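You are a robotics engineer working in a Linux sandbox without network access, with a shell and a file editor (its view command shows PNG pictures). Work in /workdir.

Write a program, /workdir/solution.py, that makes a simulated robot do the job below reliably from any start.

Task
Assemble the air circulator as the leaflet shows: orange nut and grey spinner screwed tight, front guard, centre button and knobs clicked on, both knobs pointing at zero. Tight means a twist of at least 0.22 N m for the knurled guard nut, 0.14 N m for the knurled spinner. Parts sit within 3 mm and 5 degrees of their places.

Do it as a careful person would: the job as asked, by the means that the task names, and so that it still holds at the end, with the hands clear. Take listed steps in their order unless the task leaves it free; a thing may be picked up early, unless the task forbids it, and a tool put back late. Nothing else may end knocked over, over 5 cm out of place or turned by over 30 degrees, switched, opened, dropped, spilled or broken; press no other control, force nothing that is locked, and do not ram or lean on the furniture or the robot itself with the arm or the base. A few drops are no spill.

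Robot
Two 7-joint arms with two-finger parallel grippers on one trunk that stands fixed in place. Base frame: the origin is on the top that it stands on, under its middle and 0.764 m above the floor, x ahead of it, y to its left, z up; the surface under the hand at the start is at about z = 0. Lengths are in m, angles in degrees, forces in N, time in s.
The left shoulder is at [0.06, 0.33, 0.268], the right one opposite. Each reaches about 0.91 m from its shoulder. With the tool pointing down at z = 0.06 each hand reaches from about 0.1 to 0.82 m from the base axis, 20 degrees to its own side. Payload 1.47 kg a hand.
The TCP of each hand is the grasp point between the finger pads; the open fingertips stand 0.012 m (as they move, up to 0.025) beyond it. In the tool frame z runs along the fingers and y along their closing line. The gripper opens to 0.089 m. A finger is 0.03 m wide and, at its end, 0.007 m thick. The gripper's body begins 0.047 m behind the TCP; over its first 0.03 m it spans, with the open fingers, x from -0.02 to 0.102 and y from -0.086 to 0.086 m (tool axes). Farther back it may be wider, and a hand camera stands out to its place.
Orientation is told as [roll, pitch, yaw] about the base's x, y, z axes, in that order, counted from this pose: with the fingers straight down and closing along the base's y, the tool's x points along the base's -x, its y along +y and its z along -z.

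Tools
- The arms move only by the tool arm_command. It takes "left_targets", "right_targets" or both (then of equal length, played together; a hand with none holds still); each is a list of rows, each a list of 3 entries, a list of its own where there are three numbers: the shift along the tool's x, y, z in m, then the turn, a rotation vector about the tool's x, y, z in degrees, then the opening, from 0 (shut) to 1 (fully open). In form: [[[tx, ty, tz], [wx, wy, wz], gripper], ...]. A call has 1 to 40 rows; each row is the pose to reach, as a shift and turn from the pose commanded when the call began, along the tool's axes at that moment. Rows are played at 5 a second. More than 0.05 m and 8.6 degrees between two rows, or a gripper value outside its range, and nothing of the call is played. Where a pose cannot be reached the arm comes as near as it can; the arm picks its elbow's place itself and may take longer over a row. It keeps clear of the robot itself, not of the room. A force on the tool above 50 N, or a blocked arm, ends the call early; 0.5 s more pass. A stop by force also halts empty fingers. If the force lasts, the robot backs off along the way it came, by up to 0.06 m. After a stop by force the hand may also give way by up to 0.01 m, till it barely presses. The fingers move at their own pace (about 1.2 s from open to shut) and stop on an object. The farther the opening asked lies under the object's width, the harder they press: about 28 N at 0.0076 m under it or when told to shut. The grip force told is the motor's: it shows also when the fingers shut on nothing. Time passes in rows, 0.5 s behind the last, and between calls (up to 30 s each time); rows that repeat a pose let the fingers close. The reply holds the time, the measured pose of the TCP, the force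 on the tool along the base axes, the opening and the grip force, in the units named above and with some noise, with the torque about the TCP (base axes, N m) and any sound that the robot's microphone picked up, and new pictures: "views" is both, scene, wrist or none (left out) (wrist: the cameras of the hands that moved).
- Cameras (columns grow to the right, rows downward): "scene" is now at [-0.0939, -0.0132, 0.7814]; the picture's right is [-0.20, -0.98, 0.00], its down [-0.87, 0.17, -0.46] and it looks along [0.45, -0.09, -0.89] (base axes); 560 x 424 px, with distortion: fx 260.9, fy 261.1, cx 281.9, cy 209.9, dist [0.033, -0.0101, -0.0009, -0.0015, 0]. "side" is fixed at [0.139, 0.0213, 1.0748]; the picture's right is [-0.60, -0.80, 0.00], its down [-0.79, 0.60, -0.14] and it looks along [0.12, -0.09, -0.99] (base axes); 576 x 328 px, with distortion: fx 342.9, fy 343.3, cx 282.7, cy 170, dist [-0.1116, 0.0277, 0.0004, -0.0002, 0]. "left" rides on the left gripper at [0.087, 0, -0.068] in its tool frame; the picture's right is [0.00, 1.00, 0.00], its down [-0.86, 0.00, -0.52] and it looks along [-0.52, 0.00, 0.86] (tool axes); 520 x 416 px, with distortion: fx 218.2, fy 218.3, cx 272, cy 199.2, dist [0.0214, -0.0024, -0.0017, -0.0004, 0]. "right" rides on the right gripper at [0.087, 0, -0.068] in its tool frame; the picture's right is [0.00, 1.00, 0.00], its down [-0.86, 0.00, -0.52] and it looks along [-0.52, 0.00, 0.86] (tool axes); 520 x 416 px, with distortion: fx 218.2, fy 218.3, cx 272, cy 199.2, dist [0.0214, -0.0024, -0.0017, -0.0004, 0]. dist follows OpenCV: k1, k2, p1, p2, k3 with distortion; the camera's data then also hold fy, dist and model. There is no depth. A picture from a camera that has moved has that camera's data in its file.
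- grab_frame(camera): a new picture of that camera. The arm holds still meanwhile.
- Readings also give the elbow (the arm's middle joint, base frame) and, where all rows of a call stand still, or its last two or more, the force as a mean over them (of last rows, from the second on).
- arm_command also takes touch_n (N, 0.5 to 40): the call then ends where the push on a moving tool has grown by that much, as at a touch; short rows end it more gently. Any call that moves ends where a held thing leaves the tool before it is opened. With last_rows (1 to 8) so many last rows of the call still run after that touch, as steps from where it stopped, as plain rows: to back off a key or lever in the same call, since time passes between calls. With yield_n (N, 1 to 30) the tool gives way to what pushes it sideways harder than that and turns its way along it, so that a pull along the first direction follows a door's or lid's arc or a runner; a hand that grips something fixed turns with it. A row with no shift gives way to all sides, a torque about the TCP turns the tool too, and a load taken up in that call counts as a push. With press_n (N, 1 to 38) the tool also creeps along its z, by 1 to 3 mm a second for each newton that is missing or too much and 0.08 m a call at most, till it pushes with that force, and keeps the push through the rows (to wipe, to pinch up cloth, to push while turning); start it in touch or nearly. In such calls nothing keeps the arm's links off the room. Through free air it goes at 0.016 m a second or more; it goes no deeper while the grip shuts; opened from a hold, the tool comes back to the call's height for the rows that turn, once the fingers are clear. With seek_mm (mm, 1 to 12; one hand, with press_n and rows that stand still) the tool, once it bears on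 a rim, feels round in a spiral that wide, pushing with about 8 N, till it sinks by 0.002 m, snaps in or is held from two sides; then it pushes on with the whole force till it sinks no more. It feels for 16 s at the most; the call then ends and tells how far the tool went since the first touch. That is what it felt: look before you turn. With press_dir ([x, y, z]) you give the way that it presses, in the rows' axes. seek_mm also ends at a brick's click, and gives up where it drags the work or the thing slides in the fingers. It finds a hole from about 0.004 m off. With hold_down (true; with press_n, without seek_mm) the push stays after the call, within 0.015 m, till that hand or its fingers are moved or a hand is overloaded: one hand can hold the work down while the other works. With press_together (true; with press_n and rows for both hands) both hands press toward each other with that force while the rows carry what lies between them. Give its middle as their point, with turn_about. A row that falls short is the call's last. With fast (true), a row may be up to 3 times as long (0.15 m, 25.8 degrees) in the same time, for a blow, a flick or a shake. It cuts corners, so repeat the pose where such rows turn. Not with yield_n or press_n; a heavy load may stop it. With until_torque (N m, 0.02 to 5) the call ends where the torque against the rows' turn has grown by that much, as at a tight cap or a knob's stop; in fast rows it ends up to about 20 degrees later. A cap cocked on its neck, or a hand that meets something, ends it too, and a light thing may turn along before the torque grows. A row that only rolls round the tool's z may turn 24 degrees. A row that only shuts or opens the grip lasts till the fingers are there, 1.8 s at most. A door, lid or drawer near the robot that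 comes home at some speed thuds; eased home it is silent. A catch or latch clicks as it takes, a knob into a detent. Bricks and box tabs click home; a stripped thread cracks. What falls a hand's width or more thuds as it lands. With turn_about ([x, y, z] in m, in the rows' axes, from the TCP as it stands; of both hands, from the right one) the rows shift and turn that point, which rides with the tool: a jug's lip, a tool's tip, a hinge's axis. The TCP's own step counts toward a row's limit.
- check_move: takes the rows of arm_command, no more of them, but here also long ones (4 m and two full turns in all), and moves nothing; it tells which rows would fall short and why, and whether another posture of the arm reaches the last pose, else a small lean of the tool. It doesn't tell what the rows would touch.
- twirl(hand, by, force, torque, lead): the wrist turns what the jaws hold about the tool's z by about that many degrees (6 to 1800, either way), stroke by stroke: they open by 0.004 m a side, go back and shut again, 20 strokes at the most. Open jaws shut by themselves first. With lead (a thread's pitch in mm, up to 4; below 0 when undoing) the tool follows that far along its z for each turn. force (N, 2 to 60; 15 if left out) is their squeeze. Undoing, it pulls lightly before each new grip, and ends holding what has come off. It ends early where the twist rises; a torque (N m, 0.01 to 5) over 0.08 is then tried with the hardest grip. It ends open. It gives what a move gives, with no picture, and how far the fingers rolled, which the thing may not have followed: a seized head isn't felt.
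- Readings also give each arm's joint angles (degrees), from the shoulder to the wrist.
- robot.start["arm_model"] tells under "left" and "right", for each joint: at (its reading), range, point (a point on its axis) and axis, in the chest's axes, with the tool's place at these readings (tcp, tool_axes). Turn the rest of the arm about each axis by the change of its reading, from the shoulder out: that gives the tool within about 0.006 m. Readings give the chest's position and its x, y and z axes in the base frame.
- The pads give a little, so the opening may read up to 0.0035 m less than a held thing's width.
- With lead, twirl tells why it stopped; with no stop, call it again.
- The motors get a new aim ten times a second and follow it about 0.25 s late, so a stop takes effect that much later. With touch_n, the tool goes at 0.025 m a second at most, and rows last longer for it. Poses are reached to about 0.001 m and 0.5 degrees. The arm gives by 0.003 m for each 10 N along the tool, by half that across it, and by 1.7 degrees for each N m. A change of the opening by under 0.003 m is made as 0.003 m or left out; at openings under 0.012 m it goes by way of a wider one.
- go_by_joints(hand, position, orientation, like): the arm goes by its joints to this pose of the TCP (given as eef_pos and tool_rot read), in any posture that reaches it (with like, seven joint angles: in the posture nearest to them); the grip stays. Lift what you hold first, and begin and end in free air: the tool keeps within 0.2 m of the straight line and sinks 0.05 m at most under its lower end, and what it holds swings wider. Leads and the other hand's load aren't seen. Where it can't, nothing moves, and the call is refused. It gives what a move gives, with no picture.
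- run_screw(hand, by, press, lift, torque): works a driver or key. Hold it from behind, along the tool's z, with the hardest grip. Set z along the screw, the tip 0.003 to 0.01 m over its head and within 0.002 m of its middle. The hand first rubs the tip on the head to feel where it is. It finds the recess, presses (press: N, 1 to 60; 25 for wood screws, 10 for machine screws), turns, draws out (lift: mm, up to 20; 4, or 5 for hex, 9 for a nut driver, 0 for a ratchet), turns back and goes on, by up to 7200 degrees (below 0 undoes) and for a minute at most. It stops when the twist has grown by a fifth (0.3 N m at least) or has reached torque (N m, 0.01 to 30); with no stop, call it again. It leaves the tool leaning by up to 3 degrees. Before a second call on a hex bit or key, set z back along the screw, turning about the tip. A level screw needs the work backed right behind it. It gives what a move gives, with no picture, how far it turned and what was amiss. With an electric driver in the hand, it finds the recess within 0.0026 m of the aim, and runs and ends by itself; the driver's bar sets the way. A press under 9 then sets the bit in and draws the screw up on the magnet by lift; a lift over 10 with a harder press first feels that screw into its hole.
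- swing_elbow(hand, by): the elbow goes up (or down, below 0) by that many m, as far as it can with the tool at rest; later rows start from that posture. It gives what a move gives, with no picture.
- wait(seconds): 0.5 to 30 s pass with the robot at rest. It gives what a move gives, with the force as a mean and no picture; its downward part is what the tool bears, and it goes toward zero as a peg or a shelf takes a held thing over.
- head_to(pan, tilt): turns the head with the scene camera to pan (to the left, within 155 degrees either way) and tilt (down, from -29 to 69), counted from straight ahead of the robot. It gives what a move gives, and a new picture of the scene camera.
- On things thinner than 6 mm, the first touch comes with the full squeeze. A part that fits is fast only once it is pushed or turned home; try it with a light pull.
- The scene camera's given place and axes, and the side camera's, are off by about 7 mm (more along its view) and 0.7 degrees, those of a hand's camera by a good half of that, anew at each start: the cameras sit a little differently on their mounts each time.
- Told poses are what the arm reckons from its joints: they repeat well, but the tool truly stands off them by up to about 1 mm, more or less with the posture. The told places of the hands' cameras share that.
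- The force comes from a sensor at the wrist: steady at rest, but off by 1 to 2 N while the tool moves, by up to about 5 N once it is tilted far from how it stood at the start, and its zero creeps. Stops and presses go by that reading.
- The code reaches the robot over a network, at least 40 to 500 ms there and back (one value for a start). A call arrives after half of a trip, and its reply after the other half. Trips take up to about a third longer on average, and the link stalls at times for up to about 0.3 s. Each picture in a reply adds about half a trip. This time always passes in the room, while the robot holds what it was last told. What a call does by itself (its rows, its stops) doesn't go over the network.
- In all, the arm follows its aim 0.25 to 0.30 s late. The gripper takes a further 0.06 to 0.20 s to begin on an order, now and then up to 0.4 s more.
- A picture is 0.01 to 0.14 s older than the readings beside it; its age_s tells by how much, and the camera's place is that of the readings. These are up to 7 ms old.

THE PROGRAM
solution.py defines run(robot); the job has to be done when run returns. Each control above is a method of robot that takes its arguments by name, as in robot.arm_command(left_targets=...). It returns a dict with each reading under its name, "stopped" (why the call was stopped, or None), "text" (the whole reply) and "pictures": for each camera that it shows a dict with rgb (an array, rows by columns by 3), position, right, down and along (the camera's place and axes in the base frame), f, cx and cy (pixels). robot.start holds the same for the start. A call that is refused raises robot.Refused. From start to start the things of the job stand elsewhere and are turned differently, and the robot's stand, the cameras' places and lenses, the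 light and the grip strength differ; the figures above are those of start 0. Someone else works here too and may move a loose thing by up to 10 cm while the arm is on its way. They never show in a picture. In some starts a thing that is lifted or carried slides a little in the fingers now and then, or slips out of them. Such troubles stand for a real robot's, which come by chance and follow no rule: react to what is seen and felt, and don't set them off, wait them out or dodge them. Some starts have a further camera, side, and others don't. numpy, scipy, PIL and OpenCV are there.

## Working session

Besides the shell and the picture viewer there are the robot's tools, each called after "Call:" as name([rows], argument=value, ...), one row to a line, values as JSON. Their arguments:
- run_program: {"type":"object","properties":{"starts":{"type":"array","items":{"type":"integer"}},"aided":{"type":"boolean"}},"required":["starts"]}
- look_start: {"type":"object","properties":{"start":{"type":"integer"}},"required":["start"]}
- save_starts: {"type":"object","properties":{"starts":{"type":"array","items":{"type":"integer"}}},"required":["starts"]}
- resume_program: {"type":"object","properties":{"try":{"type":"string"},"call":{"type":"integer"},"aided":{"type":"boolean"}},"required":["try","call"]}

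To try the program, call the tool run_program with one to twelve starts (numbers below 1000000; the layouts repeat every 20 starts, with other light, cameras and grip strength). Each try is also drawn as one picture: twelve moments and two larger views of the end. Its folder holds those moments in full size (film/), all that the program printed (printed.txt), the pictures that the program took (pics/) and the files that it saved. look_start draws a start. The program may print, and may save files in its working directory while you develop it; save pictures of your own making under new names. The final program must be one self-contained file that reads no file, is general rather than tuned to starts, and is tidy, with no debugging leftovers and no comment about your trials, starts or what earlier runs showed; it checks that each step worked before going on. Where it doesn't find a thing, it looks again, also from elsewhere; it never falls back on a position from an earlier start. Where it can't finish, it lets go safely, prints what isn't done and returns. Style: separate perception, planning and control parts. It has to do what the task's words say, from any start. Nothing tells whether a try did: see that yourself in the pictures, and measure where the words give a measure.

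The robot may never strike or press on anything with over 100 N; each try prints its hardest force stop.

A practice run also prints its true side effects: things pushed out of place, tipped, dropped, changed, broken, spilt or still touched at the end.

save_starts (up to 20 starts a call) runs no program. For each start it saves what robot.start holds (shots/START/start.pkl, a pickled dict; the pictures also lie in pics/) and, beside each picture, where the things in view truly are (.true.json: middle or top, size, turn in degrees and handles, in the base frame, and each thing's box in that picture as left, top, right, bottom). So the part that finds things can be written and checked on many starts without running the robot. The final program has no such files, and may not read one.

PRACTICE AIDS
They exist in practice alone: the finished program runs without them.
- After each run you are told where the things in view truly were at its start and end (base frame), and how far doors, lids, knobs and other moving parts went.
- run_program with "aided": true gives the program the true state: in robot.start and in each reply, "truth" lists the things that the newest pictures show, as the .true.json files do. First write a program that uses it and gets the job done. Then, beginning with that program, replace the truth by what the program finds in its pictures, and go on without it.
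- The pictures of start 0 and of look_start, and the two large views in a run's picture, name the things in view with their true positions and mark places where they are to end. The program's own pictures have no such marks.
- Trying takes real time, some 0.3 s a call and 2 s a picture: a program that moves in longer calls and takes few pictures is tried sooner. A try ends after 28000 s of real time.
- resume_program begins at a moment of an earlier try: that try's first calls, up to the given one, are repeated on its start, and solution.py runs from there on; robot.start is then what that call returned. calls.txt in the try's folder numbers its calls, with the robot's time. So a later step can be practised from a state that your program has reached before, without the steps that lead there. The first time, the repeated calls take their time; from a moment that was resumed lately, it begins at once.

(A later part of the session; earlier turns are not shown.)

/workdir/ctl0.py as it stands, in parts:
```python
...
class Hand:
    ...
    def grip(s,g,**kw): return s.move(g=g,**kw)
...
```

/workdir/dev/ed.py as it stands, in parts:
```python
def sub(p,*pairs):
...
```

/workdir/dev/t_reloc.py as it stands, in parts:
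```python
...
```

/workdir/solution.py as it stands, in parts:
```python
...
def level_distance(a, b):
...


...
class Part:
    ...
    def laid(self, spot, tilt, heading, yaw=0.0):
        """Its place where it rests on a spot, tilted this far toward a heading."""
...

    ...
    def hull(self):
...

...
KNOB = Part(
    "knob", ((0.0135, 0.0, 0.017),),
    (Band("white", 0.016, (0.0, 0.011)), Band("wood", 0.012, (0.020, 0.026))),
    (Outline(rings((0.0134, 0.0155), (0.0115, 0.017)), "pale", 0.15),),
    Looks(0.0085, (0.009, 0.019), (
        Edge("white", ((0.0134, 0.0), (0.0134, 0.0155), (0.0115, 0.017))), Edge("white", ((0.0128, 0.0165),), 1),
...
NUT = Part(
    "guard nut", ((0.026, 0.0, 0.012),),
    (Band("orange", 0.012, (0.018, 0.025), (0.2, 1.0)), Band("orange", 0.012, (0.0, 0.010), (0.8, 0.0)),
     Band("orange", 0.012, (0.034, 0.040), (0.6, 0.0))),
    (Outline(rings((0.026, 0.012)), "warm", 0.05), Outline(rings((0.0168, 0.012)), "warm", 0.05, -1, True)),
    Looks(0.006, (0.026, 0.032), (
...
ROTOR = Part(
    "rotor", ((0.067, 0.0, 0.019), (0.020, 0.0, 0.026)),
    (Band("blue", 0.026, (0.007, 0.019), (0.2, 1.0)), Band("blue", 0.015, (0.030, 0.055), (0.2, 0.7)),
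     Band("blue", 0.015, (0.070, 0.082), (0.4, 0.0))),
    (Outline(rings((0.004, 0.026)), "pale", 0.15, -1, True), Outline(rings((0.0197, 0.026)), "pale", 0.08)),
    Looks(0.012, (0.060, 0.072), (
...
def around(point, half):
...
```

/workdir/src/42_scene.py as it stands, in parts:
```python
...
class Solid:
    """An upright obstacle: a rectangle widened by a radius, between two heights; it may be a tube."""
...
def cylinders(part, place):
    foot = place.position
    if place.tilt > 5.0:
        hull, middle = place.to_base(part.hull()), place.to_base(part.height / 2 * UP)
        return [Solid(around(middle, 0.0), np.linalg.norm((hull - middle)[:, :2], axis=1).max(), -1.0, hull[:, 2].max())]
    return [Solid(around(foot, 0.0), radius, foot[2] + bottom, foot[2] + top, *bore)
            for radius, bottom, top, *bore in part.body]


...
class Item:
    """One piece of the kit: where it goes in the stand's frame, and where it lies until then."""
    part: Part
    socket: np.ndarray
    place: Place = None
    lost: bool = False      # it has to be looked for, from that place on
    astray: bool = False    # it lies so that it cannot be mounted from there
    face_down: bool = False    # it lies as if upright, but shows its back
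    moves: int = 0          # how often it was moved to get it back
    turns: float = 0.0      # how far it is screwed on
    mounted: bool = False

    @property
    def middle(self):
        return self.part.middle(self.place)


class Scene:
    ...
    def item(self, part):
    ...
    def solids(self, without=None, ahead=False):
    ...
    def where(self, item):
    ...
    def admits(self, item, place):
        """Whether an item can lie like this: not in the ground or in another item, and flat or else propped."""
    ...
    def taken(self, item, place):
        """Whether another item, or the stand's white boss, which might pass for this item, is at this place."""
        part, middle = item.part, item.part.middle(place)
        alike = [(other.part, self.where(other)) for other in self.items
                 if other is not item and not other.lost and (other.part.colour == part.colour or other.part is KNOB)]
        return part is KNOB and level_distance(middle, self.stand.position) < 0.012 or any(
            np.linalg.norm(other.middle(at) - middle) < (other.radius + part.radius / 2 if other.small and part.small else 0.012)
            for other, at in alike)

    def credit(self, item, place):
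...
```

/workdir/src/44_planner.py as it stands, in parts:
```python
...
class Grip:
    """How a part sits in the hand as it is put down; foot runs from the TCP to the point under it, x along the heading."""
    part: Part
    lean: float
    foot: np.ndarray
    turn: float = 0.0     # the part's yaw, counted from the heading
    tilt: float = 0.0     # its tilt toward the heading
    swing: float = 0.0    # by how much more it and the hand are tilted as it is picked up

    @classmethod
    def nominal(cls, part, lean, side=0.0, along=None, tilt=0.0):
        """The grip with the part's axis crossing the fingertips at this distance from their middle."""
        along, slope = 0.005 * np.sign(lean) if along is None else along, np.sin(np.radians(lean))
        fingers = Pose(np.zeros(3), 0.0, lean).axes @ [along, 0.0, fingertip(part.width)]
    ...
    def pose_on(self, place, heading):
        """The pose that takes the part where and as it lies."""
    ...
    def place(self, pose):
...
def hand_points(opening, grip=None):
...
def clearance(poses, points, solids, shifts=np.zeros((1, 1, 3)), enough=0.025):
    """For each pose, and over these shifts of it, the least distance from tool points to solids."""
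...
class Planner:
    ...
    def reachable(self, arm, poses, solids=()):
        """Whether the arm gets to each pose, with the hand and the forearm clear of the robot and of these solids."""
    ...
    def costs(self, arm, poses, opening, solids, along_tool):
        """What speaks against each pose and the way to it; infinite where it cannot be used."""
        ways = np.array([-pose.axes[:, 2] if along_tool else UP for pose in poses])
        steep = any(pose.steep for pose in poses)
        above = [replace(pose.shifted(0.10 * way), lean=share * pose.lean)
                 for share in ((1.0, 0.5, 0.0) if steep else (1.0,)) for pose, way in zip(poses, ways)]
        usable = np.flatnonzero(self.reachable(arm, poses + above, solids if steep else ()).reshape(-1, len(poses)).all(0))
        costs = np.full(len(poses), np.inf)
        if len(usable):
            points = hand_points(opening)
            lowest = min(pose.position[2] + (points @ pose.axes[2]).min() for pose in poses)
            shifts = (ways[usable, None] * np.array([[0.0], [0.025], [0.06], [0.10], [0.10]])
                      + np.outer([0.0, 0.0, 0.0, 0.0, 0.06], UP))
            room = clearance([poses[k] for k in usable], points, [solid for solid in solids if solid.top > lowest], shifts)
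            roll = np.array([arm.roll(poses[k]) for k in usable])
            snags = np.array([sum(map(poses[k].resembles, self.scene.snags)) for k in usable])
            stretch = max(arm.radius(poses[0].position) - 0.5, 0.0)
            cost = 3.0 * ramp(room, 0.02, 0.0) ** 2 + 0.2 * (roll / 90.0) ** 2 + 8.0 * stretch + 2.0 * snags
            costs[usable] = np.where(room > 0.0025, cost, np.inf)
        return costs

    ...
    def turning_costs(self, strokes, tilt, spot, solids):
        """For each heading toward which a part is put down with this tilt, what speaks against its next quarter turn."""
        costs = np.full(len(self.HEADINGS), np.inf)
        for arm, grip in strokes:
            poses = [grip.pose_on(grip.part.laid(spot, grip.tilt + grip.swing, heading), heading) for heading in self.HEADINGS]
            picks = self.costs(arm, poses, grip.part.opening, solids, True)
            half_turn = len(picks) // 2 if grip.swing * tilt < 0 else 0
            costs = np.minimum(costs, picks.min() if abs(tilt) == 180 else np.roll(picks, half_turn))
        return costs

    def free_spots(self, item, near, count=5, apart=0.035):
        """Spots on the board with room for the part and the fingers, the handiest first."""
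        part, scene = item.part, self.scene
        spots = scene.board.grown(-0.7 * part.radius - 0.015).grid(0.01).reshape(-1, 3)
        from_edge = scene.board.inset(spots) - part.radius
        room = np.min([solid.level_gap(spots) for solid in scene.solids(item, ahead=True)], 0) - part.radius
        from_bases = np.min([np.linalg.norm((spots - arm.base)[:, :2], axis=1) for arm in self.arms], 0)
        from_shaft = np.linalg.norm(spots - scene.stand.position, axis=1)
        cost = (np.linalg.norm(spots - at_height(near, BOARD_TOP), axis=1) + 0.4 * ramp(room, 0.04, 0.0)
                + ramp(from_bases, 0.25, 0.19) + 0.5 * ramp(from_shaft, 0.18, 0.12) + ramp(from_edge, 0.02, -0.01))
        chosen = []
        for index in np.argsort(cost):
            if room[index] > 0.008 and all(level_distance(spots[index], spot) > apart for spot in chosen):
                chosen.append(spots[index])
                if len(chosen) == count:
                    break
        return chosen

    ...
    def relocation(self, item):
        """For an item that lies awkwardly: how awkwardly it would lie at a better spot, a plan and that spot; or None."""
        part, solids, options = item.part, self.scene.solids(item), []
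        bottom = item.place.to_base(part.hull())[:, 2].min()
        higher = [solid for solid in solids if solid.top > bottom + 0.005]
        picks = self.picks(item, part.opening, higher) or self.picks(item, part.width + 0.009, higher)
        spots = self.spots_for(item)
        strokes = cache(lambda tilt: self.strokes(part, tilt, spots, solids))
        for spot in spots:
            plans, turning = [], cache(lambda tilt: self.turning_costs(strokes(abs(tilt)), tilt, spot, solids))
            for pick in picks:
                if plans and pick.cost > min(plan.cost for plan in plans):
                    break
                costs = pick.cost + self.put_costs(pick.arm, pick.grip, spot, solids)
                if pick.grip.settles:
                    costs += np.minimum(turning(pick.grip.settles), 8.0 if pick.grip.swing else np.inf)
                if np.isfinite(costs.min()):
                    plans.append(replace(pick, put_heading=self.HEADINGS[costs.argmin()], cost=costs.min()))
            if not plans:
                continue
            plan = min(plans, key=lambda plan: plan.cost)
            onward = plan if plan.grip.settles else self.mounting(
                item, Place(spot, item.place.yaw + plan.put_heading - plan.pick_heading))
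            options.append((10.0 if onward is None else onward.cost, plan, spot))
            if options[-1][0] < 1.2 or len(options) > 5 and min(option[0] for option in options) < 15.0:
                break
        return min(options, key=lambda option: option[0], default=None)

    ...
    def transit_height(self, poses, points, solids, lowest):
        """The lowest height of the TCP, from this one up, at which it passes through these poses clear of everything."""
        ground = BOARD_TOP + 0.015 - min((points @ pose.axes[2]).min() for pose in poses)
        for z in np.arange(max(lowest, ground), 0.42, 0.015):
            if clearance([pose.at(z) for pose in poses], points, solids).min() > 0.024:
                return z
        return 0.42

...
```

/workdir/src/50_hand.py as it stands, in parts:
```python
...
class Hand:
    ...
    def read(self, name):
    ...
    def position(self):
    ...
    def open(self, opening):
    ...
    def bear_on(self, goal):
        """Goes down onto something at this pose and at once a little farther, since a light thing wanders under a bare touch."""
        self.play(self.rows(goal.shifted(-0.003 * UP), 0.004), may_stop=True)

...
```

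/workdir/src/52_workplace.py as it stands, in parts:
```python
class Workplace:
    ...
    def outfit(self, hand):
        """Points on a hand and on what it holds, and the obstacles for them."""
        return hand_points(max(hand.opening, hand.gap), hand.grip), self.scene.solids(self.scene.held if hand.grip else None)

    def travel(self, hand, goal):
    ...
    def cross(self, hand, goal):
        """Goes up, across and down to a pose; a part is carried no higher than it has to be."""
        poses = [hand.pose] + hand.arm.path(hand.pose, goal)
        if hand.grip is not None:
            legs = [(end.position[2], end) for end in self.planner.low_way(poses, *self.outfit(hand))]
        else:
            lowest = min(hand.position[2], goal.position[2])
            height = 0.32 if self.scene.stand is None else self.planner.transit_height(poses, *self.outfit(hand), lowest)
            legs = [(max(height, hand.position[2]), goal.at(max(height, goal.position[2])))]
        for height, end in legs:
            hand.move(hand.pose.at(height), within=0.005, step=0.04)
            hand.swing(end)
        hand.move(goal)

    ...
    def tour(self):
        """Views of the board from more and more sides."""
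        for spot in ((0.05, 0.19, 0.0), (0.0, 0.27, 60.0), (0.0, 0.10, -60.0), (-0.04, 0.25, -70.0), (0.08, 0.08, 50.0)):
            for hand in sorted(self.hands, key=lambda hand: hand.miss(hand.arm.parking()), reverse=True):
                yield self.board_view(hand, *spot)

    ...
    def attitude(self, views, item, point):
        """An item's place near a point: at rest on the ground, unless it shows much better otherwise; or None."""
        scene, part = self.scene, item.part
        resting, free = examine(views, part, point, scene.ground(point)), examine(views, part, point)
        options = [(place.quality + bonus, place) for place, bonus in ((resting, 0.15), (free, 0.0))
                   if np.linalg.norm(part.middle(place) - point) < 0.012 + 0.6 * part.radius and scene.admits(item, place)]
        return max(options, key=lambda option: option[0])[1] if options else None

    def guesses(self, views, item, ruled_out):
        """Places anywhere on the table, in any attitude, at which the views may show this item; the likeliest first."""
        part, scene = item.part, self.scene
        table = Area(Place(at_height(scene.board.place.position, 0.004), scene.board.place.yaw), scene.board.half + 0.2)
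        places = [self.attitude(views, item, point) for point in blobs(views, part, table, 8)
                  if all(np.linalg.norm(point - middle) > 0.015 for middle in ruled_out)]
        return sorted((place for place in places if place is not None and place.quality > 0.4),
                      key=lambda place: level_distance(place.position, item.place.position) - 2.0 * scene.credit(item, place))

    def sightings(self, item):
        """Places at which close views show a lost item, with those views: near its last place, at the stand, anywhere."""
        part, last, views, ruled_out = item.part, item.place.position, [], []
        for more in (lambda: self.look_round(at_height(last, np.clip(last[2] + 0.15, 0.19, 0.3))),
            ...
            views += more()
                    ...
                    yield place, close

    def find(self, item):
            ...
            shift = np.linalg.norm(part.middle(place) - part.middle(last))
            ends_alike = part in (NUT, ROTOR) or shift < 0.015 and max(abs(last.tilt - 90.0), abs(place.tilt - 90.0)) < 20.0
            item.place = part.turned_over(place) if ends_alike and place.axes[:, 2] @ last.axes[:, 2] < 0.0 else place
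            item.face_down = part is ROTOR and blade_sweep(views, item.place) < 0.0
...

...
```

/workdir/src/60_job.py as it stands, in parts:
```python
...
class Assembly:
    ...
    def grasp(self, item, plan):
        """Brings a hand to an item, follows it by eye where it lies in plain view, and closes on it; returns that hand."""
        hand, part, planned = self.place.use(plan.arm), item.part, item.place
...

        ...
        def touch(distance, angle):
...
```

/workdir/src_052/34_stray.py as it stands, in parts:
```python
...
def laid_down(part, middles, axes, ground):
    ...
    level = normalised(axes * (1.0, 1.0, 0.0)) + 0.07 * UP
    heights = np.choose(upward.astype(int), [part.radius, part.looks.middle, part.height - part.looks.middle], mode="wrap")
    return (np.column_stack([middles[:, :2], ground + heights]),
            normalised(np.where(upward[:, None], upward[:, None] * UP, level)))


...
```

```bash
cd /workdir; python - <<'EOF'
exec(open('dev/ed.py').read())
sub('src/34_stray.py',("""    heights = np.choose(upward.astype(int), [part.radius, part.looks.middle, part.height - part.looks.middle], mode="wrap")
""","""    heights = np.array([part.radius, part.looks.middle, part.height - part.looks.middle])[upward.astype(int)]
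"""))
sub('src/42_scene.py',("""        return [Solid(around(middle, 0.0), np.linalg.norm((hull - middle)[:, :2], axis=1).max(), -1.0, hull[:, 2].max())]
""","""        spread = np.linalg.norm((hull - middle)[:, :2], axis=1).max()
        return [Solid(around(middle, 0.0), spread, -1.0, hull[:, 2].max())]
"""),
("""        alike = [(other.part, self.where(other)) for other in self.items
                 if other is not item and not other.lost and (other.part.colour == part.colour or other.part is KNOB)]
        return part is KNOB and level_distance(middle, self.stand.position) < 0.012 or any(
            np.linalg.norm(other.middle(at) - middle) < (other.radius + part.radius / 2 if other.small and part.small else 0.012)
            for other, at in alike)
""","""        for other in self.items:
            if other is not item and not other.lost and (other.part.colour == part.colour or other.part is KNOB):
                near = other.part.radius + part.radius / 2 if other.part.small and part.small else 0.012
                if np.linalg.norm(other.part.middle(self.where(other)) - middle) < near:
                    return True
        return part is KNOB and level_distance(middle, self.stand.position) < 0.012
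"""),
("""    lost: bool = False      # it has to be looked for, from that place on
    astray: bool = False    # it lies so that it cannot be mounted from there
    face_down: bool = False    # it lies as if upright, but shows its back
    moves: int = 0          # how often it was moved to get it back
    turns: float = 0.0      # how far it is screwed on
""","""    lost: bool = False         # it has to be looked for, from that place on
    astray: bool = False       # it lies so that it cannot be mounted from there
    face_down: bool = False    # it lies as if upright, but shows its back
    moves: int = 0             # how often it was moved to get it back
    turns: float = 0.0         # how far it is screwed on
"""))
sub('src/44_planner.py',
('''    """How a part sits in the hand as it is put down; foot runs from the TCP to the point under it, x along the heading."""
    part: Part
    lean: float
    foot: np.ndarray
''','''    """How a part sits in the hand as it is put down."""
    part: Part
    lean: float
    foot: np.ndarray      # from the TCP to the point under the part, with x along the heading
'''),
("""        usable = np.flatnonzero(self.reachable(arm, poses + above, solids if steep else ()).reshape(-1, len(poses)).all(0))
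""","""        reached = self.reachable(arm, poses + above, solids if steep else ())
        usable = np.flatnonzero(reached.reshape(-1, len(poses)).all(0))
"""),
("""            room = clearance([poses[k] for k in usable], points, [solid for solid in solids if solid.top > lowest], shifts)
""","""            higher = [solid for solid in solids if solid.top > lowest]
            room = clearance([poses[k] for k in usable], points, higher, shifts)
"""),
('"""For each heading toward which a part is put down with this tilt, what speaks against its next quarter turn."""','"""For each heading toward which a part is put down tilted, what speaks against its next quarter turn."""'),
("""            poses = [grip.pose_on(grip.part.laid(spot, grip.tilt + grip.swing, heading), heading) for heading in self.HEADINGS]
""","""            poses = [grip.pose_on(grip.part.laid(spot, grip.tilt + grip.swing, heading), heading)
                     for heading in self.HEADINGS]
"""),
('"""For an item that lies awkwardly: how awkwardly it would lie at a better spot, a plan and that spot; or None."""','"""For an item that lies awkwardly: how awkward a better spot would be, a plan and that spot; or None."""'),
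('"""The lowest height of the TCP, from this one up, at which it passes through these poses clear of everything."""','"""The lowest height of the TCP, from this one up, at which it passes through these poses in the clear."""'))
sub('src/50_hand.py',('"""Goes down onto something at this pose and at once a little farther, since a light thing wanders under a bare touch."""','"""Goes down onto something and at once a little farther, since a light thing wanders under a bare touch."""'))
sub('src/52_workplace.py',
("""        return hand_points(max(hand.opening, hand.gap), hand.grip), self.scene.solids(self.scene.held if hand.grip else None)
""","""        points = hand_points(max(hand.opening, hand.gap), hand.grip)
        return points, self.scene.solids(self.scene.held if hand.grip else None)
"""),
("""            lowest = min(hand.position[2], goal.position[2])
            height = 0.32 if self.scene.stand is None else self.planner.transit_height(poses, *self.outfit(hand), lowest)
""","""            lowest, blind = min(hand.position[2], goal.position[2]), self.scene.stand is None
            height = 0.32 if blind else self.planner.transit_height(poses, *self.outfit(hand), lowest)
"""),
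("""        for spot in ((0.05, 0.19, 0.0), (0.0, 0.27, 60.0), (0.0, 0.10, -60.0), (-0.04, 0.25, -70.0), (0.08, 0.08, 50.0)):
""","""        for spot in ((0.05, 0.19, 0), (0.0, 0.27, 60), (0.0, 0.10, -60), (-0.04, 0.25, -70), (0.08, 0.08, 50)):
"""),
("""        options = [(place.quality + bonus, place) for place, bonus in ((resting, 0.15), (free, 0.0))
                   if np.linalg.norm(part.middle(place) - point) < 0.012 + 0.6 * part.radius and scene.admits(item, place)]
""","""        near = 0.012 + 0.6 * part.radius
        options = [(place.quality + bonus, place) for place, bonus in ((resting, 0.15), (free, 0.0))
                   if np.linalg.norm(part.middle(place) - point) < near and scene.admits(item, place)]
"""),
("""        part, scene = item.part, self.scene
        table =""","""        part, scene, last = item.part, self.scene, item.place.position
        table ="""),
("level_distance(place.position, item.place.position) - 2.0","level_distance(place.position, last) - 2.0"),
('"""Places at which close views show a lost item, with those views: near its last place, at the stand, anywhere."""','"""Places at which close views show a lost item, with the views: where it was, at the stand, anywhere."""'),
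("""            ends_alike = part in (NUT, ROTOR) or shift < 0.015 and max(abs(last.tilt - 90.0), abs(place.tilt - 90.0)) < 20.0
""","""            still_on_side = shift < 0.015 and max(abs(last.tilt - 90.0), abs(place.tilt - 90.0)) < 20.0
            ends_alike = still_on_side or part in (NUT, ROTOR)
"""))
sub('src/60_job.py',('"""Brings a hand to an item, follows it by eye where it lies in plain view, and closes on it; returns that hand."""','"""Brings a hand to an item, follows it by eye where it lies in plain view, and grips it; returns the hand."""'))
EOF
sh mk.sh final; awk 'length>120' solution.py; python dev/t_find.py 060_start154 77 78 79 | sed -n 6,7p; python dev/t_reloc.py 060_start161 561 2 | tail -2; rm -rf src_067; cp -r src src_067
```

```text
2217 final.py
[322.75 -20.25 125.33] [330.3  -17.28  60.  ] tilt 180 q0.35 d 45/62 True False
[322.75 -20.25 125.33] [326.37 -15.65 132.05] tilt 25 q0.84 d 13/62 True False
(np.float64(0.0012614680594097575), 'left lean 0.0 swing 0.0 tilt 0.0 open 0.030 pick 270 put 300.0 cost 0.2', array([411.45, 207.45,   9.  ]))
blocker None
```

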